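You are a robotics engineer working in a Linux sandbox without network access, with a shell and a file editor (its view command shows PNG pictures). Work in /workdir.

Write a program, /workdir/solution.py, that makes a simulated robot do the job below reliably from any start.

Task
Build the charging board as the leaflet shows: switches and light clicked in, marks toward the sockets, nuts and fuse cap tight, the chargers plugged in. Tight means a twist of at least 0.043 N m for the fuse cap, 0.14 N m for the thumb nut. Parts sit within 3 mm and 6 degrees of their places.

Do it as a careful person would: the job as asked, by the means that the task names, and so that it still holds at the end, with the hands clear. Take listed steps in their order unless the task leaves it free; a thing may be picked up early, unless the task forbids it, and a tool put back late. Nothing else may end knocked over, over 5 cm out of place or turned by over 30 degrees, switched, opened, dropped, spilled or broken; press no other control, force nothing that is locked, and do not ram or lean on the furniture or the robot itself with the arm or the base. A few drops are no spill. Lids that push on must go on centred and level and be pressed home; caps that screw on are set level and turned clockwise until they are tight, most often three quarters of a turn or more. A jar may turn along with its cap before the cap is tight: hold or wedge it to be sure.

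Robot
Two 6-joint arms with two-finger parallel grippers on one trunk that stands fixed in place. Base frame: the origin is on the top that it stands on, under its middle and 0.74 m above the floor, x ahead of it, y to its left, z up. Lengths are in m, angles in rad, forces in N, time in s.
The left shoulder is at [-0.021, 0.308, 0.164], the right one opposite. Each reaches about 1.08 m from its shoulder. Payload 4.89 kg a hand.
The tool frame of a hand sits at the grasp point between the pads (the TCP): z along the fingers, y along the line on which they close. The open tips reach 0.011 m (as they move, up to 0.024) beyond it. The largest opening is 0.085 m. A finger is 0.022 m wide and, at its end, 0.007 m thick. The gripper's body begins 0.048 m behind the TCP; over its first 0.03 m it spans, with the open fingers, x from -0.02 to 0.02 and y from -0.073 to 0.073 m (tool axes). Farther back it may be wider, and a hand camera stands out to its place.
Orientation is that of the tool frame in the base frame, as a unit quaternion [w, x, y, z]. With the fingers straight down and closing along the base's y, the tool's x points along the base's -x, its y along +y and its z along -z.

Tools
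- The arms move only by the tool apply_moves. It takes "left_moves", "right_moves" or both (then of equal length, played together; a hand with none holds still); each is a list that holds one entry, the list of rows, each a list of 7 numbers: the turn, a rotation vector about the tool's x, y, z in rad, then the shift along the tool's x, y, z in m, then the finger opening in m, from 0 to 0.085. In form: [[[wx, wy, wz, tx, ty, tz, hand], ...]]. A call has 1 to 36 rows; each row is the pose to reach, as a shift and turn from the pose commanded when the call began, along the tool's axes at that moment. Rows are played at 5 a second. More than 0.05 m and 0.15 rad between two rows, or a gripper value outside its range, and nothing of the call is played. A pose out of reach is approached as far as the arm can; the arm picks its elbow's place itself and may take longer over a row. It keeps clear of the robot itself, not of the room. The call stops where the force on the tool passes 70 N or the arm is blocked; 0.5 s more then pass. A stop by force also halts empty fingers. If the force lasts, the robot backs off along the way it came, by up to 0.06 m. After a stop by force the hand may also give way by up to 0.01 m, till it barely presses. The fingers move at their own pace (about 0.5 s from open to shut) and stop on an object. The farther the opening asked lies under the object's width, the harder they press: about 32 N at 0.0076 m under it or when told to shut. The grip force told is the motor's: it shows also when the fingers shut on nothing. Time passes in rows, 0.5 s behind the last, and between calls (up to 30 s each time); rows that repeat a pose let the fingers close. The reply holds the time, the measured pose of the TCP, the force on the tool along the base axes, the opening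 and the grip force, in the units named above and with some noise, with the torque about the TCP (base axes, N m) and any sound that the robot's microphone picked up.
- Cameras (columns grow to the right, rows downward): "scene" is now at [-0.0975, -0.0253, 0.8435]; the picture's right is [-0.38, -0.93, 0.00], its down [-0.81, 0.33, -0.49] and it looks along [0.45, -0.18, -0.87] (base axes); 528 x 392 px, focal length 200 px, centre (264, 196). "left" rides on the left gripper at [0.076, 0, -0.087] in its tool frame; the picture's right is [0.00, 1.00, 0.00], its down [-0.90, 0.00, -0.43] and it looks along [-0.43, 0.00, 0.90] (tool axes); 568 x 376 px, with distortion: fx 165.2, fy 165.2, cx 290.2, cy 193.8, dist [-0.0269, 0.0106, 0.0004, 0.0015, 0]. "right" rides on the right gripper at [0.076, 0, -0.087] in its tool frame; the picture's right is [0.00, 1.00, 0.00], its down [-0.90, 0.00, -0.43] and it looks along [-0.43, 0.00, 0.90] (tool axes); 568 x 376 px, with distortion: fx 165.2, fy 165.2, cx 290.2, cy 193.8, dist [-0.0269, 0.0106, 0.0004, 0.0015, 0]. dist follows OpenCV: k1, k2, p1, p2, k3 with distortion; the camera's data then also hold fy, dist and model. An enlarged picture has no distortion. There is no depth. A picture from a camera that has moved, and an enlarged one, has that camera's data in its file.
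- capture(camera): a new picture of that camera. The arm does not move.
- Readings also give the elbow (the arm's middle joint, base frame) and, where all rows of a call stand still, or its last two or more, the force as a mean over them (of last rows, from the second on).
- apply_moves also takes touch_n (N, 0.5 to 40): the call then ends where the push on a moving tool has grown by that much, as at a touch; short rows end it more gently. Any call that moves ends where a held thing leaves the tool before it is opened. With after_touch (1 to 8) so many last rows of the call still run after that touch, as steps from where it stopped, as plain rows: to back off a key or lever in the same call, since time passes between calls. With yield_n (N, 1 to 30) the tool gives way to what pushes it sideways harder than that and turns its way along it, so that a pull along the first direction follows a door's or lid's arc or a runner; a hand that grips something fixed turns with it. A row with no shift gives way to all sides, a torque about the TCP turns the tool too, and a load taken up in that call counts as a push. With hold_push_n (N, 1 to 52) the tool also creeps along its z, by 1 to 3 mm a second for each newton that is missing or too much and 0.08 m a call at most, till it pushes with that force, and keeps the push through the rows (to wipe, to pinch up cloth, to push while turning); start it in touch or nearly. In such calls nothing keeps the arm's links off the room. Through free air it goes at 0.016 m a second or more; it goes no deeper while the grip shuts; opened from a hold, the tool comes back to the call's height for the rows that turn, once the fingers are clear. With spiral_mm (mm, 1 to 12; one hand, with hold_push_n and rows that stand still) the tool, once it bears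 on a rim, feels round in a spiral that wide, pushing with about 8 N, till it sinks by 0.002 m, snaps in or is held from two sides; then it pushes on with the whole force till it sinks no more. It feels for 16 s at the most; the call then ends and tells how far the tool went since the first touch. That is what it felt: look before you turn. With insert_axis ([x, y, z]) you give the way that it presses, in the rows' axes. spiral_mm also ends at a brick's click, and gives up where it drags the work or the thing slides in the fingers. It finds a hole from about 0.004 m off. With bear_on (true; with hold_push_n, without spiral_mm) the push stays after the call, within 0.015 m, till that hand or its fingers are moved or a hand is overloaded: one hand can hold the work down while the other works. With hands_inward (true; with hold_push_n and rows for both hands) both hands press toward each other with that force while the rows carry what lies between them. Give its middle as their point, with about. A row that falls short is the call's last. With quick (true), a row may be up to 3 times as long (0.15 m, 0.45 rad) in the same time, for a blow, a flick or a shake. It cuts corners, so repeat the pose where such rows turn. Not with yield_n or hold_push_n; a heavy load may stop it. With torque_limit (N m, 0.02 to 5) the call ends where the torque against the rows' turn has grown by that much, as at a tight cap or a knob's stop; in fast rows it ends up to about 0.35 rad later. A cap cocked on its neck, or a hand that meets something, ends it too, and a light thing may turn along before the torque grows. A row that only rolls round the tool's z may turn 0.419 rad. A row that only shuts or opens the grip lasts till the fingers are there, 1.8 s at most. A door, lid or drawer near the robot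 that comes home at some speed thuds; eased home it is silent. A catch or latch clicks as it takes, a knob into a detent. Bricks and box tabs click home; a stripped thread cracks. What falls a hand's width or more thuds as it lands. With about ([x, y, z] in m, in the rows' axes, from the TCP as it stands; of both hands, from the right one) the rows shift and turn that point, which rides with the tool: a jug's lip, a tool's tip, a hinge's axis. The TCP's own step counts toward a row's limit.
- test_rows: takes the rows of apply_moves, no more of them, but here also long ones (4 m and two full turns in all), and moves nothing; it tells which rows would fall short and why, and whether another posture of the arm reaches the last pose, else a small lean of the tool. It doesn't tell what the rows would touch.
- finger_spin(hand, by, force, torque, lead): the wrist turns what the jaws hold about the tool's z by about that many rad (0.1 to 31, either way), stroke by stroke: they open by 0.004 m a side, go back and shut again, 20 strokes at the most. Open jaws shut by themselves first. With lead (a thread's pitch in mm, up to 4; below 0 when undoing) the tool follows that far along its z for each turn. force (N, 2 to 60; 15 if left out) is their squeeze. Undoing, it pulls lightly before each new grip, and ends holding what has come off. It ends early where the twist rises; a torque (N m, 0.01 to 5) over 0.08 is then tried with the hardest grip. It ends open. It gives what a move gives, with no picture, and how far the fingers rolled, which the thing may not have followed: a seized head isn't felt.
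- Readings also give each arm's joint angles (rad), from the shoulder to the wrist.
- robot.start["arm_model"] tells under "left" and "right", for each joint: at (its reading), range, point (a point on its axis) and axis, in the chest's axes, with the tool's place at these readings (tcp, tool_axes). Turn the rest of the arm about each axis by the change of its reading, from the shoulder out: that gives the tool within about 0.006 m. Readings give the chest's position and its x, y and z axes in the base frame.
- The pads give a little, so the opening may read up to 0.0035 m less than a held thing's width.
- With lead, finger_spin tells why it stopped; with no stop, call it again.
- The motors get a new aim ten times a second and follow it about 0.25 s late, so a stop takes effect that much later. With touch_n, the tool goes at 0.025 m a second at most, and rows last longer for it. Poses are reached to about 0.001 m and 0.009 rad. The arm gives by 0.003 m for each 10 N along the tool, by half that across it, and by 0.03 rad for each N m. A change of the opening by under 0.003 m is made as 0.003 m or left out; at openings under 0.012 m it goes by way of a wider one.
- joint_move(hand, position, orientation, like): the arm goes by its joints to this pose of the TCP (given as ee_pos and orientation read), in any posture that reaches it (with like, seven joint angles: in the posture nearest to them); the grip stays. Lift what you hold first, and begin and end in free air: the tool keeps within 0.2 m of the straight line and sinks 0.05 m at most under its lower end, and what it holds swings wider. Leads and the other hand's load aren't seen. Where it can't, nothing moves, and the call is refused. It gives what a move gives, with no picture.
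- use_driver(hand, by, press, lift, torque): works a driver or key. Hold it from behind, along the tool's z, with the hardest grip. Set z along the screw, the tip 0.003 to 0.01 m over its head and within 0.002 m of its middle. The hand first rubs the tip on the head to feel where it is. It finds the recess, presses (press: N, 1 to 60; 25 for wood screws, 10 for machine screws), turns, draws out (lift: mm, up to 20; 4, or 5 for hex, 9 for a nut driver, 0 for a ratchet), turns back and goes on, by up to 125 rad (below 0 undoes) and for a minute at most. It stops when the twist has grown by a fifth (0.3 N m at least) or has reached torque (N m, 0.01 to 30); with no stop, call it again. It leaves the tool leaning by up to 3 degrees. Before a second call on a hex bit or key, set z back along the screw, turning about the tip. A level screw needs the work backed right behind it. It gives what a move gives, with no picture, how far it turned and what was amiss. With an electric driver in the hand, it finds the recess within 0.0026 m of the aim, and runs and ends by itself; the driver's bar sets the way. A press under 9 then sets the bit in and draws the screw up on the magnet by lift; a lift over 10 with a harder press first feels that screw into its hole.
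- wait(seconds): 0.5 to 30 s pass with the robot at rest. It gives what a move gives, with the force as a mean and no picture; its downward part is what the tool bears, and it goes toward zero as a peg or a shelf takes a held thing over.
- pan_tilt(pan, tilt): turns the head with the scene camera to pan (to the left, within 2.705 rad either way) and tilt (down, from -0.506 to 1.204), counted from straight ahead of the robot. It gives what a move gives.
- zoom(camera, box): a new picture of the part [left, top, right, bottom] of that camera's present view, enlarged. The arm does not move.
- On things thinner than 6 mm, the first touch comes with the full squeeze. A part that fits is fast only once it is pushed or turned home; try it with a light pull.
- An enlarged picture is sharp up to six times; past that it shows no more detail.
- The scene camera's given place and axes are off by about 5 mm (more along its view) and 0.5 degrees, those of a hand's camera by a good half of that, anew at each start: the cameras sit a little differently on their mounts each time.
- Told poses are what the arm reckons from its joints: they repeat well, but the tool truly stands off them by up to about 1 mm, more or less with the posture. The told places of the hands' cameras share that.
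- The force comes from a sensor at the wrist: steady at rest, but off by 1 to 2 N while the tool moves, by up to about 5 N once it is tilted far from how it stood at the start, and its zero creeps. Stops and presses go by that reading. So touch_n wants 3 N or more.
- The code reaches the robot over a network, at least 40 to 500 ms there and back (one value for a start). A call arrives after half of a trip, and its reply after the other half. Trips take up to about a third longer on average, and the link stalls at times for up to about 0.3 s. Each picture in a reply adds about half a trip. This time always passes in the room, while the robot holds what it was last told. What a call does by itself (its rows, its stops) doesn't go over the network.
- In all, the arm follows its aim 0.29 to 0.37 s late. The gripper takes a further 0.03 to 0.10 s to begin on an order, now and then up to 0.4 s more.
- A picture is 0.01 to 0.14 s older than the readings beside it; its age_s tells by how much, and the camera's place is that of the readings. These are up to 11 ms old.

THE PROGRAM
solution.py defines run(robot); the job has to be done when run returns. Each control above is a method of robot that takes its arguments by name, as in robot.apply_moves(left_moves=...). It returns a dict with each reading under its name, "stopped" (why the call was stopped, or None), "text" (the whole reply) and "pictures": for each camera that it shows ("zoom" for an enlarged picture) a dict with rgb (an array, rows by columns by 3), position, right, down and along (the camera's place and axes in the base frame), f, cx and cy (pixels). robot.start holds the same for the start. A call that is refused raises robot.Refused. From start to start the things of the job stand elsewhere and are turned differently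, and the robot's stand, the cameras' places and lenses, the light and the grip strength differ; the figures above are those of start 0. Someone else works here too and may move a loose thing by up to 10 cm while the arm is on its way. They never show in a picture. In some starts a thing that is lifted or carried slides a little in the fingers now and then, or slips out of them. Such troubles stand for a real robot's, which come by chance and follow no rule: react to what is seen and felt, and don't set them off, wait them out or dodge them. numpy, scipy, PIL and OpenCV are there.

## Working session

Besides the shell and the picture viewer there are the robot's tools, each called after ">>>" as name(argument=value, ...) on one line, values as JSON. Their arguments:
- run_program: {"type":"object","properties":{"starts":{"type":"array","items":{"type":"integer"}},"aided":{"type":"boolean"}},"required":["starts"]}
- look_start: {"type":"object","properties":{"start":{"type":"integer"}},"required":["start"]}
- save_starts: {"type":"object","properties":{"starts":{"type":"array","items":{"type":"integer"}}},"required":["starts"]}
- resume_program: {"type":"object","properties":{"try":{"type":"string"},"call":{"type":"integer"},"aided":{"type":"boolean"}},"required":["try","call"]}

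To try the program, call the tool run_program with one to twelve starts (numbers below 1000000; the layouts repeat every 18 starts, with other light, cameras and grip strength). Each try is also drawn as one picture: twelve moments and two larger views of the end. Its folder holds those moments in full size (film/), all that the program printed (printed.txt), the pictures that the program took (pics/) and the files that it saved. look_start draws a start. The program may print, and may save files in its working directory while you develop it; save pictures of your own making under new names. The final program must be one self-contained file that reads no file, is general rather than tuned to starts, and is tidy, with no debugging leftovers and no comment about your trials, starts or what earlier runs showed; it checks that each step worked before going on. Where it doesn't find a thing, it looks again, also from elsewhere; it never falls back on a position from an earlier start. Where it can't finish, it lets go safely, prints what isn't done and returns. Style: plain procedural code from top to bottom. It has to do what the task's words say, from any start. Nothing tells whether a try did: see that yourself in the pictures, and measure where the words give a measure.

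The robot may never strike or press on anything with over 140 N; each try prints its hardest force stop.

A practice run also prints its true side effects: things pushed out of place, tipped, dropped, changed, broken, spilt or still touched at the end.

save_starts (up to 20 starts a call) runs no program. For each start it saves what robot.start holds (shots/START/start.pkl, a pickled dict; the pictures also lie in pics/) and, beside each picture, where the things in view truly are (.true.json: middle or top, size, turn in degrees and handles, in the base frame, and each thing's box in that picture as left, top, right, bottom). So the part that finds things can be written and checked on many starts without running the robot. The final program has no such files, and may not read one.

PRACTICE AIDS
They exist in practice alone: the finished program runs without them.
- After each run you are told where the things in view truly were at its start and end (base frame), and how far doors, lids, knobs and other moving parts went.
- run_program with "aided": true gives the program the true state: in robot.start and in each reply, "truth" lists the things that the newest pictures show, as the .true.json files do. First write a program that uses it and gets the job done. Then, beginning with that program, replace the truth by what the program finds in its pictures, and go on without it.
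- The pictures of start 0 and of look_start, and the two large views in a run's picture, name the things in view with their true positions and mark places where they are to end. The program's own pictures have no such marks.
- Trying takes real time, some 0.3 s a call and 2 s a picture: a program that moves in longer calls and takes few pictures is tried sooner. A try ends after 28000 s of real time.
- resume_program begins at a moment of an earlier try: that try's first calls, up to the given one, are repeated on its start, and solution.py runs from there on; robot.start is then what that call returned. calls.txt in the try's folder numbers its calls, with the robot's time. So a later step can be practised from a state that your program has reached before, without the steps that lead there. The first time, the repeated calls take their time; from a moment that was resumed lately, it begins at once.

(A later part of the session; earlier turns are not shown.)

```bash
cd /workdir && cat src/55_finding.py src/60_survey.py
```

```text
# ---------------------------------------------------------------- finding things by their colours

def tones(rgb, grey):
    """Lightness, warmth and greenness of colours, counted from the table's grey."""
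    r, g, b = np.moveaxis(np.log((np.asarray(rgb, np.float32) + 12) / (np.asarray(grey, np.float32) + 12)), -1, 0)
    return np.stack([(r + g + b) / 3, (r - b) / 2, g - (r + b) / 2], axis=-1)


def pixels_at(image, pixels, outside=0):
    pixels = pixels.astype(np.float32)
    return cv2.remap(image, pixels[..., 0], pixels[..., 1], cv2.INTER_LINEAR, borderValue=outside)


def grid(columns, rows):
    return np.stack(np.meshgrid(columns, rows), axis=-1)


def expected(picture, things, pixels):
    """The colours that these things would give the pixels, and the heights at which they would."""
    eye = view(picture)[:3, 3]
    share, colours = cast(things, eye, unproject(picture, pixels.reshape(-1, 2)))
    return colours.reshape(pixels.shape[:-1]), eye[2] * (1 - np.minimum(share, 1)).reshape(pixels.shape[:-1])


def even_out(picture):
    """Give a picture its tones, freed of the light's strength and colour."""
    height, width = picture["rgb"].shape[:2]
    pixels = grid(np.arange(4, width, 8), np.arange(4, height, 8))
    colours = expected(picture, state["things"], pixels)[0]
    greys = np.log((pixels_at(cv2.blur(picture["rgb"].astype(np.float32), (5, 5)), pixels) + 12) / (PALETTE[colours] + 12))
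    usable = (pixels_at(picture["robot"], pixels) > 8.9) & (inside_table(unproject(picture, pixels)) > 0)
    trust = usable * np.select([colours == GREY, colours == WHITE, colours == BROWN], [1, 0.1, 0.03]) + 1e-6
    x, y = np.moveaxis(pixels / width - 0.5, -1, 0)
    terms = np.stack([1 + 0 * x, x, y, x * x, x * y, y * y], axis=-1)
    field = np.median(greys[trust >= np.sort(trust, axis=None)[-150]], axis=0)
    for tolerance in (0.3, 0.2, 0.15):
        weighted = terms * (trust / (1 + np.sum(((greys - field) / tolerance) ** 2, axis=2)) ** 3)[..., None]
        stiffness = np.diag([0, 1, 1, 1, 1, 1]) * (0.001 * weighted[..., 0].sum() + 0.2)
        field = terms @ np.linalg.solve(np.tensordot(weighted, terms, ((0, 1), (0, 1))) + stiffness, np.tensordot(weighted, greys, ((0, 1), (0, 1))))
    picture["tones"] = tones(picture["rgb"], cv2.resize(np.exp(field) * (PALETTE[GREY] + 12) - 12, (width, height)))


def likeness(seen, close):
    """How well tones answer to each colour of the palette, from 0 down to -4.

    Close to the hand, its shade may darken them more, and black may glint.
    """
    hues, light = tones(PALETTE, PALETTE[GREY])[:, 1:], seen[..., :1]
    darkest, lightest = DARKEST - 0.3 * close, LIGHTEST + 0.4 * close * (np.arange(len(PALETTE)) == BLACK)
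    off = (seen[..., None, 1:] - hues) / (0.03 + 0.25 * np.abs(hues) + 0.03 * np.clip(-light, 0, 2)[..., None])
    return -np.minimum(np.maximum(darkest - light, 0) / 0.28 + (np.maximum(light - lightest, 0) / 0.17) ** 2
                       + np.sum(off ** 2, axis=-1) / 2, 4)


def gains(picture, pixels, step, things, height):
    """At each of these pixels, step apart: how much better each colour would explain it than the things do.

    Also the height at which the things show there, which is infinite where the robot hides the view.
    What is sought is at most of this height.
    """
    if "tones" not in picture:
        even_out(picture)
    fits = likeness(pixels_at(cv2.blur(picture["tones"], (int(step) | 1,) * 2), pixels), picture["camera"] != "scene")
    colours, heights = expected(picture, things, pixels)
    gain = fits - np.take_along_axis(fits, colours[..., None], axis=2)
    gain *= np.where((colours != GREY)[..., None] & (gain > 0), 0.4, 1)
    over_table = np.maximum(inside_table(unproject(picture, pixels)), inside_table(unproject(picture, pixels, height))) > -0.01
    heights[pixels_at(picture["robot"], pixels) < 8.9] = np.inf
    return (np.where(over_table[..., None], gain, -0.5) * (heights < height + 0.02)[..., None]).astype(np.float32), heights


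def grain(image, faint):
    """The direction of an image's edges, as vectors of twice the angle; about one long where the step is over faint."""
    gx, gy = (cv2.Sobel(image, cv2.CV_32F, *order) / 8 for order in ((1, 0), (0, 1)))
    field = np.stack([np.sum(gx * gx - gy * gy, axis=2), np.sum(2 * gx * gy, axis=2)], axis=-1)
    return field / (np.linalg.norm(field, axis=2, keepdims=True) + faint ** 2)


def sharp_edges(picture, pixels, step):
    """The grain of the picture at these pixels, step apart, without the soft edges of shadows."""
    if "grain" not in picture:
        root = picture["root"]
        picture["grain"] = grain(root, 0.2) * np.linalg.norm(grain(root - cv2.GaussianBlur(root, (0, 0), 2), 0.15), axis=2, keepdims=True)
    field = pixels_at(cv2.blur(picture["grain"], (int(2 * step) | 1,) * 2), pixels) * max(step, 1.5) * 0.8
    return np.float32(field / np.maximum(np.linalg.norm(field, axis=2, keepdims=True), 1))


def slid_to(picture, thing, pixel):
    """The thing slid on its level till its middle shows at the pixel."""
    middle = middle_of(thing)
    return dict(thing, T=shift(*unproject(picture, pixel, middle[2]) - middle) @ thing["T"])


def odds(thing):
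    """How likely it is for a thing to rest as it does."""
    kind, up, raised_up = thing["kind"], thing["T"][2, :3], outline(thing)[:, 2].min() > 0.005
    if up[2] > 0.5:
        return (1 if raised_up else 0.4) if kind in CHARGERS else (0.6 if raised_up else 1)
    if up[2] < -0.5:
        return 0.3
    return (1 if kind in LYING and (kind in ROUND or up[0] > 0.5) else 0.7) * (0.6 if raised_up else 1)


def locate(picture, pixel, guesses, span, others, cells=14):
    """The guesses, each slid to where it explains the picture best within span of the pixel; the best comes first.

    A guess's score grows with its gain, its area and the edges that it meets; its fill is the mean gain,
    and seen the share of it that is in view.
    """
    guesses = [slid_to(picture, guess, pixel) for guess in guesses]
    scale = picture["f"] / np.linalg.norm(middle_of(guesses[0]) - view(picture)[:3, 3])
    extents = [np.abs(project(picture, outline(guess)) - pixel).max() for guess in guesses]
    step = max(max(extents) / cells, 1.0)
    play_ = int(span * scale / step + 0.5)
    steps = np.arange(-cells - play_, cells + play_ + 1) * step
    pixels = pixel + grid(steps, steps)
    top = max(outline(guess)[:, 2].max() for guess in guesses)
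    gain, fronts = gains(picture, pixels, step, others, top)
    seen = fronts < top + 0.02
    edges = sharp_edges(picture, pixels, step) * seen[..., None]
    results = []
    for guess, extent in zip(guesses, extents):
        spare = max(cells - int(extent / step) - 1, 0)
        wide, narrow = (slice(k, len(steps) - k) for k in (spare, spare + play_))
        colours, heights = expected(picture, [guess], pixels[narrow, narrow])
        scores = np.zeros((2 * play_ + 1,) * 2, np.float32)
        for colour in set(np.unique(colours)) - {GREY}:
            scores += cv2.matchTemplate(gain[wide, wide, colour], np.float32(colours == colour), cv2.TM_CCORR)
        due = grain(np.sqrt(PALETTE[colours]), 0.5)
        met = cv2.matchTemplate(edges[wide, wide], due, cv2.TM_CCORR)
        owed = cv2.matchTemplate(np.float32(seen[wide, wide]), np.linalg.norm(due, axis=2), cv2.TM_CCORR)
        sharpness = np.maximum(met, 1) ** 2 / (owed + 5)
        row, column = np.unravel_index((np.maximum(scores, 0) * sharpness).argmax(), scores.shape)
        window = np.s_[spare + row:spare + row + len(colours), spare + column:spare + column + len(colours)]
        shown = (colours != GREY) & (heights > fronts[window] - 0.004)
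        total = np.take_along_axis(gain[window], colours[..., None], axis=2)[shown].sum()
        results.append(dict(slid_to(picture, guess, pixel + (np.array([column, row]) - play_) * step),
                            score=max(total + 0.3 * shown.sum(), 0) * sharpness[row, column] * (step / scale) ** 3 * odds(guess),
                            fill=total / max(shown.sum(), 1), seen=shown.sum() / max(np.sum(colours != GREY), 1)))
    return sorted(results, key=lambda result: -result["score"])


def rested(kind, T, top=0.0):
    """The pose T lowered or raised till the thing rests at the height top."""
    return raised(T, top + FEET * (kind == "base") - carry(T, MODELS[kind]["hull"])[:, 2].min())


def guesses_for(kind, top=0.0):
    """The ways in which such a thing may rest on a top of this height."""
    lies = [np.eye(4), spin(EY, PI), spin(EY, -PI / 2), spin(EX, PI / 2), spin(EY, PI / 2), spin(EX, -PI / 2)]
    lies = lies[:(0 if top else 1) if kind in FURNITURE else 3 if kind in ROUND else 6 if kind in CHARGERS else 4]
    lies = [rested(kind, T, top) for T in (lies[2:] if kind == "fuse" else lies)]
    if kind in CHARGERS:
        lies[0] = shift(0, 0, top) if top == RACK_TOP else rested(kind, spin(EX, 0.2), top)
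    yaws = np.linspace(0, 2 * PI, 48 if kind in LARGE else 16, endpoint=False)
    return [{"kind": kind, "T": spin(EZ, yaw) @ T} for T in lies for yaw in (yaws[:1] if kind in ROUND and abs(T[2, 2]) > 0.9 else yaws)]


def twins(thing):
    """The poses in which a thing would show about the same outline."""
    kind, T = thing["kind"], thing["T"]
    if kind in ROUND:
        turns = [np.eye(4), spin(EY, PI)]
    else:
        quarters = (0,) if kind in ("leaflet", "rack", "stand") else (0, 2) if kind in LARGE + ("small switch",) else range(4)
        turns = [spin(EZ, k * PI / 2) for k in quarters]
    about, lowest = pose(MODELS[kind]["boxes"][0][0][:3, 3] if kind in CHARGERS else MODELS[kind]["middle"]), outline(thing)[:, 2].min()
    lowest -= FEET * (kind == "base")
    poses = [T @ about @ change for change in turns]
    if kind in ("base", "cover"):
        poses = [P @ shift(x, 0, 0) for P in poses for x in (0, -0.06, 0.06)]
    if kind in CHARGERS and abs(T[2, 2]) < 0.5:
        poses = [nudged(P, (0, 0, 0, 0, 0, k * PI / 2)) for P in poses for k in range(4)]
    return [rested(kind, P @ inverse(about), lowest) for P in poses]


def pin_down(picture, guesses, error, others):
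    """Fit each guess to the picture's edges, and give the one that the picture bears out best.

    The scene camera's distance is not known well, so large things may seem to lie higher or lower in its picture.
    """
    results = []
    for guess in guesses:
        trial, give = dict(guess), 0.01 * (picture["camera"] == "scene" and guess["kind"] in LARGE)
        fit([picture], [(trial, np.diag([0.01, 0.01, give, 0, 0, 0.2]))], error, others)
        level = dict(trial, T=raised(trial["T"], guess["T"][2, 3] - trial["T"][2, 3]))
        results.append(dict(locate(picture, project(picture, middle_of(trial)), [level], 0, others, 30)[0], support=support(picture, trial, others)))
    return max(results, key=lambda result: result["score"] * (result["support"] ** 3 + 0.001))


def identify(picture, pixel, guesses, span, others, likely=()):
    """What lies at the pixel, and how, if it is one of the guesses or one of the likely things as it is; else None."""
    short = {}
    for found in locate(picture, pixel, guesses, span, others):
        if found["fill"] > 0.3 and found["seen"] > 0.25:
            short.setdefault((found["kind"], round(found["T"][2, 2]), round(found["T"][2, 3] / 0.015)), found)
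    finer = list(likely)
    for found in list(short.values())[:4]:
        near = [dict(found, T=nudged(found["T"], (0, 0, 0, 0, 0, yaw))) for yaw in np.linspace(-0.2, 0.2, 7)]
        finer.append(locate(picture, project(picture, middle_of(found)), near, 0.15 * MODELS[found["kind"]]["radius"], others, 20)[0])
    if not finer:
        return None
    found = pin_down(picture, finer, 0.08 * MODELS[finer[0]["kind"]]["radius"] + 0.001, others)
    alike = [locate(picture, project(picture, middle_of(twin)), [twin], 0.005, others, 20)[0]
             for twin in (dict(found, T=T) for T in twins(found))]
    found = pin_down(picture, [found] + sorted(alike, key=lambda twin: -twin["score"])[:4], 0.002, others)
    inside = placed(found["T"][None], load_balls(found["kind"], np.eye(4)))
    roomy = box_gaps(inside, boxes_of(others) + MAST)[0] > -0.008 and inside_table(middle_of(found)) > 0.01
    if found["kind"] == "leaflet":
        needed = 0.2 if found["fill"] > 2.2 else 1.0
    elif picture["camera"] == "scene":
        needed = 0.85 + max(0.8 - found["fill"], 0) + refuted(found)
    else:
        needed = 0.95 + 0.4 * max(0.6 - found["fill"], 0)
    return found if roomy and found["support"] > needed - 0.3 * found["seen"] else None


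def refuted(thing):
    """Whether a close look has shown that no such thing is at this place."""
    return any(gone["kind"] == thing["kind"] and np.linalg.norm((middle_of(gone) - middle_of(thing))[:2]) < 0.015 for gone in state["gone"])


def of_kind(kind):
    return [thing for thing in state["things"] if thing["kind"] == kind]


def forget(thing):
    state["things"] = [o for o in all_but(thing) if o.get("on") is not thing]


def discover(picture, kinds, tries):
    """Explain what is new in the picture by such things of these kinds as are missing."""
    size = max(MODELS[kind]["radius"] for kind in kinds)
    step = max(size / 16 * picture["f"] / view(picture)[2, 3], 2)
    pixels = grid(*(np.arange(0, n, step) for n in picture["rgb"].shape[1::-1]))
    fresh = np.ones(pixels.shape[:2], np.uint8)
    gain = None
    while tries:
        missing = [kind for kind in kinds if len(of_kind(kind)) < COUNTS[kind]]
        if not missing:
            return
        if gain is None:
            gain = gains(picture, pixels, step, state["things"], max(MODELS[kind]["hull"][:, 2].max() for kind in kinds))[0]
        colours = [colour for kind in missing for colour in MODELS[kind]["colours"][:1 if kind in LARGE else None]]
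        news = cv2.GaussianBlur(gain[..., colours].max(2, initial=0), (0, 0), 5 if kinds[0] in LARGE else 2) * fresh
        row, column = np.unravel_index(news.argmax(), news.shape)
        if news.max() < 0.5:
            return
        pixel = pixels[row, column]
        guesses = [guess for top in tops_at(picture, pixel) for kind in missing for guess in guesses_for(kind, top)]
        found = identify(picture, pixel, guesses, 0.7 * size, state["things"])
        if found:
            state["things"].append(found)
            gain = None
        else:
            patches = cv2.connectedComponents(np.uint8(news > 0.6 * news.max()))[1]
            fresh[cv2.dilate(np.uint8(patches == patches[row, column]), np.ones((7, 7))) > 0] = 0
            tries -= 1


def tops_at(picture, pixel):
    """The heights of the tops on which something may rest that shows at this pixel."""
    covered = any("on" in cover for cover in of_kind("cover"))
    tops = [0.0]
    for kind, top in (("base", BASE_TOP + COVER_TOP * covered), ("rack", RACK_TOP), ("cover", COVER_TOP), ("stand", STAND_TOP)):
        for thing in of_kind(kind):
            point = carry(inverse(thing["T"]), unproject(picture, pixel, top + 0.015))
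            if "on" not in thing and np.all(np.abs(point[:2]) < MODELS[kind]["hull"][:, :2].max(0) + 0.5 * top):
                tops.append(top)
    return tops


# ---------------------------------------------------------------- the table, seen from above

def find_table(picture):
    """Note the outline of the grey top that the robot stands on, and the wall where there is one."""
    ground = np.stack(np.meshgrid(np.arange(-0.8, 1.4, 0.005), np.arange(-1.3, 1.3, 0.005), 0.0), axis=-1)[:, :, 0]
    pixels = project(picture, ground)
    seen = pixels_at(picture["robot"], pixels) > 8.9
    colours = pixels_at(cv2.GaussianBlur(picture["rgb"].astype(np.float32), (0, 0), 1.2), pixels)
    near = seen & (np.linalg.norm(ground, axis=2) < 0.25)
    light, warmth, green = np.moveaxis(tones(colours, np.median(colours[near], axis=0)), -1, 0)
    even = cv2.morphologyEx(light, cv2.MORPH_GRADIENT, np.ones((5, 5))) < 0.15
    grey = even & seen & (np.abs(warmth) < 0.05) & (np.abs(green) < 0.04) & (np.abs(light) < 0.6)
    grey = cv2.morphologyEx(grey.astype(np.uint8), cv2.MORPH_OPEN, np.ones((7, 7)))
    _, patches, sizes, _ = cv2.connectedComponentsWithStats(grey)
    top = ground[(grey > 0) & (sizes[patches, cv2.CC_STAT_AREA] > 400)]
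    wall = ground[even & seen & (green > 0.09) & (np.linalg.norm(ground, axis=2) < 1.4)]
    if len(wall) > 2000:
        angles, distances = np.radians(np.arange(0, 360, 0.5)), np.arange(0, 1.5, 0.004)
        wrong = [np.searchsorted(np.sort(wall[::5] @ n), distances) - np.searchsorted(np.sort(top[::5] @ n), distances)
                 for n in np.stack([np.cos(angles), np.sin(angles), 0 * angles], axis=1)]
        i, j = np.unravel_index(cv2.GaussianBlur(np.array(wrong, float), (0, 0), 2).argmin(), np.shape(wrong))
        state["room"] = [(spin(EZ, angles[i]) @ shift(distances[j] + 0.5, 0, 0), np.array([0.5, 3, 3]), 0.0)]
        top = top[top @ turn(EZ * angles[i])[:, 0] < distances[j]]
    middle, size, angle = cv2.minAreaRect(top[:, :2].astype(np.float32))
    state["table"] = (shift(*middle, 0) @ spin(EZ, np.radians(angle)), np.array(size) / 2)


def inside_table(points):
    """How far each point lies inside that part of the table which the arms reach."""
    frame, half = state["table"]
    return np.minimum(np.min(half - np.abs(carry(inverse(frame), points)[..., :2]), axis=-1),
                      0.95 - np.hypot(points[..., 0] - FOOT[0], np.abs(points[..., 1]) + FOOT[1]))


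def table_spots(step, margin):
    """Points all over the table."""
    spots = np.stack(np.meshgrid(np.arange(-0.3, 1.1, step), np.arange(-1.2, 1.2, step), 0.0), axis=-1).reshape(-1, 3)
    return spots[inside_table(spots) > margin]


def clear_view(eye):
    """Move the arms to where they hide least of the table from the scene camera."""
    spots = table_spots(0.04, 0.02)
    ways = (spots - eye) / np.linalg.norm(spots - eye, axis=1, keepdims=True)
    worth = np.exp(-np.sum((spots - spots.mean(0)) ** 2, axis=1) / 0.3)
    for hand in HANDS:
        choices = perches(hand)
        balls = link_balls(whole_arm(hand, choices)) - (*eye, 0)
        hidden = np.sum(balls[..., :3] ** 2, axis=2)[..., None] - (balls[..., :3] @ ways.T) ** 2 < (balls[..., 3:] + 0.01) ** 2
        costs = hidden.any(1) @ worth + 0.15 * effort(choices, posture(hand)) ** 2
        perch(hand, choices[np.argsort(costs)])


def overview(times=3):
    """The whole table in one fine picture, pieced together from enlarged views of the scene camera."""
    middle = table_spots(0.05, 0).mean(0) - state["eye"]["scene"]
    call("pan_tilt", pan=float(np.arctan2(middle[1], middle[0])), tilt=1.2)
    clear_view(state["eye"]["scene"])
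    raw = call("capture", camera="scene")["pictures"]["scene"]
    wide = prepare("scene", raw)
    find_table(wide)
    size = np.array(raw["rgb"].shape[1::-1])
    spots = table_spots(0.02, 0)
    pixels = np.clip(project(wide, np.vstack([spots, spots + 0.05 * EZ])), 0, size)
    coarse = cv2.resize(raw["rgb"], None, fx=times, fy=times, interpolation=cv2.INTER_CUBIC).astype(np.float32)
    fine, tile = coarse.copy(), size // times
    for top in np.arange(pixels[:, 1].min(), pixels[:, 1].max(), tile[1] - 2):
        band = pixels[(pixels[:, 1] >= top) & (pixels[:, 1] <= top + tile[1]), 0]
        for left in np.arange(band.min(), band.max(), tile[0] - 2):
            corner = np.minimum((left, top), size - tile).astype(int)
            part = call("zoom", camera="scene", box=[*corner.tolist(), *(corner + tile).tolist()])["pictures"]["zoom"]
            scale = times * raw["f"] / part["f"]
            warp = np.array([[scale, 0, times * raw["cx"] - scale * part["cx"]], [0, scale, times * raw["cy"] - scale * part["cy"]]])
            warp[:, 2] += (scale - 1) / 2
            patch_ = cv2.warpAffine(np.dstack([part["rgb"], np.ones(part["rgb"].shape[:2])]).astype(np.float32), warp, tuple(size * times))
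            covered = patch_[..., 3] > 0.999
            fine[covered] = patch_[covered, :3] * np.median((coarse[covered] + 1) / (patch_[covered, :3] + 1), axis=0)
    return prepare("scene", dict(raw, rgb=fine, f=times * raw["f"], cx=times * raw["cx"], cy=times * raw["cy"]))


def find_missing(picture, tries):
    """Add what a wide picture shows of the things that are not known yet."""
    for kind in LARGE:
        picture.pop("tones", None)
        discover(picture, [kind], 3)
    picture.pop("tones", None)
    discover(picture, [kind for kind in COUNTS if kind not in LARGE + ("fuse",)], tries)
    for stand in of_kind("stand")[:not of_kind("fuse")]:
        fuse = {"kind": "fuse", "T": raised(stand["T"], 0.004), "on": stand}
        if not refuted(fuse) if picture["camera"] == "scene" else support(picture, fuse, state["things"]) > 0.7:
            state["things"].append(fuse)
    discover(picture, ["fuse"], 4)


def update_from(picture):
    """Bring the list of things up to date with the picture of the whole table."""
    for base in of_kind("base"):
        follow_up(picture, base, 0.003, 0.12, 0.6)
    for thing in list(state["things"]):
        if "on" not in thing and thing["kind"] not in ("leaflet", "base") and in_view(picture, thing) > 0.5:
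            trial = dict(thing)
            fit([picture], [(trial, flat())], 0.003, all_but(thing))
            if support(picture, trial, all_but(thing)) < 0.5:
                forget(thing)
    find_missing(picture, 14)


def hidden(points):
    """Which of these points the last overview did not show."""
    return pixels_at(state["overview"]["robot"], project(state["overview"], points)[None])[0] < 8.9


def survey():
    """Look over the whole table with the scene camera; while something is missing, hidden spots count as taken."""
    state["overview"] = overview()
    update_from(state["overview"])
    state["cruise"] = CRUISE if of_kind("leaflet") else 0.3
    spots = table_spots(0.04, 0.07)
    state["taken"] = list(spots[hidden(spots)]) if len(state["things"]) < sum(COUNTS.values()) else []


def begin(robot):
    state.update(robot=robot, reply={}, tool={}, eye={}, mount={}, things=[], held={}, room=[], cruise=0.3, adjusted=[], busy=None,
                 barred={hand: [] for hand in HANDS}, lost=[], gone=[], taken=[])
    note_reply(robot.start)
    for camera, raw in robot.start["pictures"].items():
        state["mount"][camera] = np.eye(4)
        state["eye"][camera] = raw["position"] if camera == "scene" else inverse(tool(camera)) @ told_view(raw)
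    state["opening"] = {hand: gap(hand) for hand in HANDS}
    find_table(prepare("scene", robot.start["pictures"]["scene"]))
```

```bash
cd /workdir && cat src/65_looking.py src/70_planning.py
```

```text
# ---------------------------------------------------------------- looking closely

DOWN = spin(EY, PI)


def board():
    return of_kind("base")[0]


def pointing(point, distance, leans):
    """Tool poses that point down at a place from this distance, leaning by these angles."""
    turns = np.arange(12) * PI / 6
    return np.array([pose(point) @ spin(EZ, a) @ spin(EY, lean) @ DOWN @ spin(EZ, b) @ shift(0, 0, -distance)
                     for lean in leans for a in turns for b in (turns[::3] if lean else [0])])


def viewpoints(hand, point, distance, leans):
    """Those of them at which a hand can stand freely, and their postures."""
    tools = pointing(point, distance, leans)
    gaps = transit_slack(hand, postures(hand, tools), hand_balls(WIDEST), boxes_of(state["things"]), stump(other(hand)))
    return tools[gaps > 0.001], postures(hand, tools[gaps > 0.001])


def reconcile(pictures, top):
    """Shift the board, and the camera on its mount, till the pictures agree on where the board is."""
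    camera, terms, offsets = pictures[0]["camera"], [np.diag([0.01, 0.01, 0.3, 0.3, 0.3])], [np.zeros(5)]
    for picture in pictures:
        T = view(picture)
        ray = middle_of(top) - T[:3, 3]
        terms.append(np.hstack([np.eye(2), np.outer(ray[:2] / ray[2], T[2, :3]) - T[:2, :3]]))
        offsets.append((scan(picture, top, flat(0.04, 0.03), 0.003, parts_on(top)) - top["T"])[:2, 3])
    change = np.linalg.lstsq(np.vstack(terms), np.concatenate(offsets), rcond=None)[0]
    place(top, shift(*change[:2], 0) @ top["T"])
    state["mount"][camera] = state["mount"][camera] @ pose(change[2:])
    for error in (0.012, 0.008, 0.004):
        fit(pictures, [(top, flat())], error, state["things"], mount=0.003)


def adjust_camera(hand):
    """Find how a hand's camera truly sits on its mount, from several views of the board."""
    top, pictures, taken = board(), [], []
    for x, lean in ((-0.12, 0.0), (0.12, 0.45), (0.0, 0.45), (-0.12, 0.45)):
        tools, stances = viewpoints(hand, carry(top["T"], (x, 0, 0.02)), 0.16, (lean, 0.6))
        if len(tools):
            novelty = [min([apart(T, before)[1] for before in taken] + [1.6]) for T in tools]
            taken.append(tools[np.argmin(effort(stances, posture(hand)) - 3 * np.array(novelty) - 3 * (-tools[:, 2, 2] > 0.85))])
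            travel(hand, taken[-1])
            pictures.append(take(hand, outline(top, 0.02)))
    if len(pictures) < 2:
        raise RuntimeError(f"the {hand} hand cannot look at the board")
    before = top["T"]
    reconcile(pictures, top)
    if min(support(picture, top, state["things"]) for picture in pictures) < 0.7:
        place(top, before)
        state["mount"][hand] = np.eye(4)
        raise RuntimeError("the views of the board do not agree")
    state["adjusted"].append(hand)
    if len(state["adjusted"]) == 1 and apart(top["T"], before)[0] < 0.025:
        adjust_scene(top["T"] @ inverse(before))


def adjust_scene(change):
    """Set the scene camera right, and all that it showed, now that the base has been shifted to its true place."""
    picture, base = state["overview"], board()
    state["mount"]["scene"] = inverse(picture["told"]) @ change @ view(picture)
    rest = [thing for thing in all_but(base) if "on" not in thing]
    for thing in rest:
        place(thing, change @ thing["T"])
    fit([picture], [(base, flat(0, 0))] + [(thing, flat()) for thing in rest if thing["kind"] != "leaflet"], 0.003, state["things"], mount=0.003)


def wide_view(hand):
    return take(hand, carry(tool(hand) @ state["eye"][hand], [(-1, -1, 0.1), (1, 1, 0.1)]))


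def follow_up(picture, thing, error, slide=0.03, swing=0.15):
    """Fit a large thing to a picture, from error off or else from slide and swing off; tells whether the picture bears it out."""
    before = thing["T"]
    for far in (False, True):
        if far:
            error = max(error, slide / 20)
            place(thing, scan(picture, thing, flat(slide, swing), error / 2, state["things"]))
        fit([picture], [(thing, flat())], error, state["things"])
        if support(picture, thing, state["things"]) > 0.6:
            return True
        place(thing, before)
    return False


def inspect(hand, thing):
    """Look at a loose thing from where the hand is, and note how it truly lies; gives the picture, or None if it is not there."""
    picture = take(hand, outline(thing, 0.04))
    others = all_but(thing, *parts_on(thing))
    for neighbour in others:
        if "on" not in neighbour and neighbour["kind"] != "leaflet" and in_view(picture, neighbour) > 0.4:
            before = neighbour["T"]
            fit([picture], [(neighbour, flat(0.003, 0.03))], 0.003, state["things"])
            if support(picture, neighbour, state["things"]) < 0.75:
                place(neighbour, before)
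    pixel = project(picture, middle_of(thing))
    guesses = [guess for top in tops_at(picture, pixel) for guess in guesses_for(thing["kind"], top)]
    likely = dict(thing, T=scan(picture, thing, flat(0.012, 0.15), 0.002, others))
    found = identify(picture, pixel, guesses, 0.02, others, [likely])
    if found:
        place(thing, found["T"])
    return found and picture


def loose(kind):
    """The known things of a kind that are not on the board."""
    return [thing for thing in of_kind(kind) if thing.get("on", thing)["kind"] != "base" or kind == "base"]


def best_view(point, distance):
    """The hand that is best placed to look at a place, and its pose for that."""
    views = [(effort(stance, posture(hand)) + 5 * T[2, 2] + 10 * (hand not in state["adjusted"]), hand, T) for hand in HANDS
             for T, stance in zip(*viewpoints(hand, point, distance, (0, 0.5)))]
    if not views:
        raise RuntimeError("no hand gets a view of the place")
    return min(views, key=lambda choice: choice[0])[1:]


def go_and_look(point):
    """Bring a hand's camera over a place, and note what is new there."""
    hand, goal = best_view(point, 0.16)
    state["opening"][hand] = WIDEST
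    travel(hand, goal)
    find_missing(wide_view(hand), 6)


def lose(thing):
    """Strike a thing off the list, and keep in mind where to look for it."""
    state["lost"].append(thing)
    forget(thing)


def search(kind):
    """Look for all that was lost where it was lost; and if no loose thing of this kind is known, over the whole table,
    then closely from place to place. Tells whether one is known."""
    while state["lost"]:
        thing = state["lost"].pop()
        if len(of_kind(thing["kind"])) < COUNTS[thing["kind"]]:
            attempt(go_and_look, middle_of(thing) * (1, 1, 0))
    for _ in range(2):
        if not loose(kind):
            attempt(survey)
    if not loose(kind) and "overview" in state:
        spots = table_spots(0.16, 0.05)
        middle = np.mean([thing["T"][:3, 3] for thing in state["things"]] or spots, axis=0)
        for point in spots[np.argsort(np.linalg.norm(spots - middle, axis=1) - 0.25 * hidden(spots))][:24]:
            if not loose(kind):
                attempt(go_and_look, point)
    return bool(loose(kind))


# ---------------------------------------------------------------- choosing grips
# A move tells the hand, the grip (the thing's pose in the tool frame), the width pinched, the opening before that,
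# the tool's pose for picking, and the pose (relative to the carrier, if any) in which the thing is to end.

# What the fingers pinch to shift a thing (mm): its widths along x and y, and from where to where along its z.
BODY = {"socket": (50, 50, 1, 18), "main switch": (34, 38, 1, 29), "small switch": (22, 38, 1, 29),
        "pilot light": (13.7, 13.7, 1, 31), "thumb nut": (22, 22, 7, 17), "fuse": (5.5, 5.5, 0, 25),
        "fuse cap": (24, 24, 1, 17), "white charger": (42, 44, 4, 30), "black charger": (42, 44, 4, 30)}
# What they pinch to fit it: the widths along x and y, and where the finger tips may end, the best place first.
HEAD = {"socket": (44.1, 44.1, [(0, 0, 20.5)]), "main switch": (34, 38, [(0, 0, 21)]), "small switch": (22, 38, [(0, 0, 21)]),
        "pilot light": (0, 13.7, [(0, 0, 22)]), "cover": (0, 12, [(0, -4.5, 14.3), (25, -4.5, 14.3)]),
        "thumb nut": (0, 22, [(0, 0, 10.5)]), "fuse": (0, 5.5, [(0, 0, 12)]), "fuse cap": (0, 24, [(0, 0, 7)]),
        **dict.fromkeys(CHARGERS, (42, 44, [(0, 0, 12), (0, 0, 18)]))}
# What is screwed on: its pitch (mm), how far the hand follows it each turn (mm), and the twist (N m) that it gets.
THREADS = {"thumb nut": (1.0, 0.5, 0.2), "fuse cap": (2.0, 2.0, 0.07)}
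RELEASE = 0.005
FINGER_ROOM = 0.002


def grip_on(across, toward, tip, width):
    """The grip whose fingers close along across, point toward, and end at tip, all in the thing's frame."""
    return inverse(pose(tip - toward * tip_reach(width), np.column_stack([np.cross(across, toward), across, toward])))


def same_poses(kind, T):
    """The poses in which a thing cannot be told from how it is; a round one that lies gets a level y axis."""
    if kind not in ROUND:
        return [T]
    if abs(T[2, 2]) > 0.7:
        return [T @ spin(EZ, k * PI / 6) for k in range(12)]
    return [T @ spin(EZ, np.arctan2(T[2, 1], T[2, 0]))]


def hand_room(hand, tools, opening, boxes, wary=0.006):
    """The slack of the hand at each of these poses, and on its way straight down to them."""
    tools, gaps = np.array(tools), np.ones(len(tools))
    for height in (0, 0.04, 0.09):
        left = gaps > 0
        stances = postures(hand, raised(tools[left], height))
        gaps[left] = np.minimum(gaps[left], slack(hand, stances, hand_balls(opening), boxes, stump(other(hand)), FINGER_ROOM, wary))
    return gaps


def discomfort(gaps):
    """What it costs to have only so much slack."""
    return 1000 * np.maximum(0.003 - gaps, 0)


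def picks(thing, hand, grip, width, T):
    """The ways in which a hand can take a thing with this grip."""
    tools = np.array([start @ inverse(grip) for start in T])
    boxes = boxes_of(state["things"] if "real" not in thing else all_but(thing["real"]))
    for play_, penalty in ((0.016, 0), (0.009, 2)):
        gaps = hand_room(hand, tools, width + play_, boxes, 0.0)
        if gaps.max() > 0:
            return [{"hand": hand, "grip": grip, "width": width, "opening": width + play_, "pick": pick,
                     "cost": penalty + discomfort(room) + 0.7 * effort(posture(hand), stance) + 3 * (hand != state["busy"])}
                    for pick, stance, room in zip(tools, postures(hand, tools), gaps) if room > 0]
    return []


def seatings(kind, seat, leans):
    """The hands, grips and seats with which such a thing can be fitted from above, the fingers leaning by one of these angles."""
    *widths, tips = HEAD[kind]
    seats, boxes = np.array(same_poses(kind, seat)), boxes_of(all_but(*loose(kind)))
    results = []
    for hand, lean in product(HANDS, leans):
        for across, width in zip((EX, EY, -EX, -EY), MM * np.array(widths * 2)):
            for tip in tips if width and (kind not in ROUND or across[1] > 0) else ():
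                grip = grip_on(across, turn(across * lean) @ -EZ, MM * np.array(tip) + 0.01 * abs(lean) * EZ, width)
                tools = board()["T"] @ seats @ inverse(grip)
                gaps = hand_room(hand, tools, width + RELEASE, boxes)
                if gaps.max() > 0:
                    results.append((hand, grip, width, seats[gaps > 0], postures(hand, tools[gaps > 0]), discomfort(gaps[gaps > 0])))
                    break
    return results


def final_move(thing, ways):
    """The best move that takes a thing from where it stands to its seat, or None."""
    moves = []
    for hand, grip, width, seats, stances, costs in ways if thing["T"][2, 2] > 0.95 else ():
        for move in picks(thing, hand, grip, width, same_poses(thing["kind"], thing["T"])):
            total = costs + effort(stances, postures(hand, move["pick"])) + 0.5 * np.abs(stances[:, 5]) + 8 * stances[:, 1]
            moves.append(dict(move, final=True, carrier=board(), target=seats[total.argmin()], cost=move["cost"] + total.min()))
    return min(moves, key=lambda move: move["cost"], default=None)


def pinch_point(kind, across, toward, ups, depth):
    """Where the finger tips best end on a thing, and the share of it that they cover.

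    The thing rests with each of ups upward, and the fingers keep within depth of its top.
    Fingers that lean only to get at it keep to their own side of it.
    """
    wide_x, wide_y, low, high = np.array(BODY[kind]) * MM
    side, half = np.cross(across, EZ), 0.0 if kind in ROUND else (wide_y if across[0] else wide_x) / 2 - 0.002
    face = grid(np.linspace(-half, half, 9), np.linspace(low, high, 15)).reshape(-1, 2) @ [side, EZ]
    tips = grid(np.arange(-0.025, 0.0251, MM), np.arange(low - 0.01, high + 0.01, MM)).reshape(-1, 2) @ [side, EZ]
    edge = np.cross(across, toward)
    for up in ups:
        floor = max((MODELS[kind]["points"][0] @ up).min(), (MODELS[kind]["hull"] @ up).max() - depth)
        tips = tips[tips @ up - 0.011 * abs(edge @ up) > floor + FINGER_ROOM + 0.0006]
    if not len(tips):
        return None, 0.0
    offsets = face - tips[:, None]
    covered = (np.abs(offsets @ edge) < 0.0105) & (offsets @ toward < -0.0005) & (offsets @ toward > -0.026)
    centres = covered @ face / np.maximum(covered.sum(1), 1)[:, None]
    wanted = face.mean(0) - 0.025 * (toward - ups[0] * (ups[0] @ toward)) * (ups[0] @ ups[1] > 0.5)
    merit = covered.mean(1) - 5 * np.linalg.norm(centres - wanted, axis=1) - np.abs((centres - tips) @ edge)
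    return tips[merit.argmax()], covered[merit.argmax()].mean()


def resting_places(thing, rest):
    """Free places where a thing can be set down, turned as rest is: the carrier, if any, and the poses relative to it."""
    kind, real = thing["kind"], thing.get("real", thing)
    turned = np.array([spin(EZ, k * PI / 8) @ rest for k in range(16)])
    if kind in CHARGERS and rest[2, 2] > 0.9:
        if not of_kind("rack"):
            return None, np.zeros((0, 4, 4))
        pins = np.vstack(MODELS[kind]["points"][-3:]) @ turned[:, 1, :3].T
        turned[:, 1, 3] = -(pins.max(0) + pins.min(0)) / 2
        carrier, spots = of_kind("rack")[0], np.array([(x, 0, RACK_TOP) for x in np.arange(-0.1, 0.101, 0.02)])
        world, needed = carry(carrier["T"], spots), 0.008
    else:
        turned = np.array([rested(kind, T) for T in turned])
        carrier, spots, needed = None, table_spots(0.04, 0.07), 0.025
        world = spots
    balls = np.column_stack([world + 0.015 * EZ, np.full(len(world), MODELS[kind]["radius"] * 0.85)])
    free = box_gaps(balls[:, None], boxes_of(all_but(real, carrier)) + MAST) > needed
    for point in state["taken"]:
        free &= np.linalg.norm((world - point)[:, :2], axis=1) > 0.05
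    return carrier, np.array([pose(spot_) @ T for spot_ in spots[free] for T in turned]).reshape(-1, 4, 4)


def pinches(kind, up, upright):
    """The grips that shift a thing which has this side up: with each its width, how the thing will then lie, and a cost."""
    for across, width in zip((EX, EY, -EX, -EY), MM * np.array(BODY[kind][:2] * 2)):
        if abs(across @ up) > 0.3 or (kind in ROUND and up[2] > 0.7 and across[1] <= 0):
            continue
        for then in (EZ,) if upright else (EZ, np.cross(across, EZ), np.cross(EZ, across)):
            if then @ up > 0.5:
                styles = [(0, 1), (0.5, 1), (-0.5, 1), (0.8, 1), (-0.8, 1), (0, 0.012)]
            else:
                styles = [(lean, 1) for lean in (0, 0.13, -0.13, 0.26, -0.26) if then @ up > -0.5]
            for lean, depth in styles:
                toward = turn(across * lean) @ -(up + then)
                toward -= across * (across @ toward)
                toward /= np.linalg.norm(toward)
                tip, cover = pinch_point(kind, across, toward, (up, then), depth)
                if cover > 0.14:
                    rest = pose(rotation=np.array([np.cross(across, then), across, then]))
                    yield grip_on(across, toward, tip, width), width, rest, 2 * abs(lean) - 6 * cover


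def shifting_moves(thing, goal, upright):
    """Moves that set a thing down elsewhere, if so asked only upright, the best first."""
    starts, boxes = same_poses(thing["kind"], thing["T"]), boxes_of(all_but(thing.get("real", thing)))
    moves = []
    for (grip, width, rest, cost), hand in product(pinches(thing["kind"], starts[0][2, :3], upright), HANDS):
        for move in sorted(picks(thing, hand, grip, width, starts), key=lambda move: move["cost"])[:1]:
            carrier, targets = resting_places(thing, rest)
            tools = (carrier["T"] if carrier else np.eye(4)) @ targets @ inverse(grip)
            stances = postures(hand, tools)
            to_foot = np.hypot(tools[:, 0, 3] - FOOT[0], np.abs(tools[:, 1, 3]) + FOOT[1])
            costs = (move["cost"] + cost + effort(stances, postures(hand, move["pick"]))
                     + 5 * np.linalg.norm(tools[:, :2, 3] - goal[:2, 3], axis=1) + 60 * np.maximum(0.28 - to_foot, 0))
            order = np.argsort(costs)
            order = order[arm(hand, stances[order])[2]]
            order = order[spread_out(len(order), 150, 10)]
            moves += [dict(move, final=False, carrier=carrier, target=targets[k], cost=costs[k] + discomfort(room))
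                      for k, room in zip(order, hand_room(hand, tools[order], width + 0.012, boxes)) if room > 0]
    return sorted(moves, key=lambda move: move["cost"])


def spread_out(length, count, dense):
    """About so many places in a list of this length, the first ones close together."""
    return np.unique(np.geomspace(dense, length + dense, count, endpoint=False).astype(int) - dense)[:length]


def end_pose(move):
    return move["carrier"]["T"] @ move["target"] if move["carrier"] else move["target"]


def plan(thing, seat):
    """The first move of the shortest way to bring a thing to its seat on the board, or None."""
    def first_move(thing_, stops):
        if not stops:
            return final_move(thing_, ways)
        moves = shifting_moves(thing_, board()["T"] @ seat, stops == 1)
        for k in spread_out(len(moves), 30 if stops == 1 else 6, 1):
            if first_move({"kind": kind, "T": end_pose(moves[k]), "real": thing}, stops - 1):
                return moves[k]
        return None

    kind, ways = thing["kind"], []
    for leans in [(0,)] + [(0.15, -0.15), (0.3, -0.3)] * (kind not in THREADS and kind != "cover"):
        if not ways or (kind == "fuse" and "on" in thing):
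            ways = seatings(kind, seat, leans)
            move = final_move(thing, ways)
            if move:
                return move
    return (first_move(thing, 1) or first_move(thing, 2)) if ways and kind in BODY else None
```

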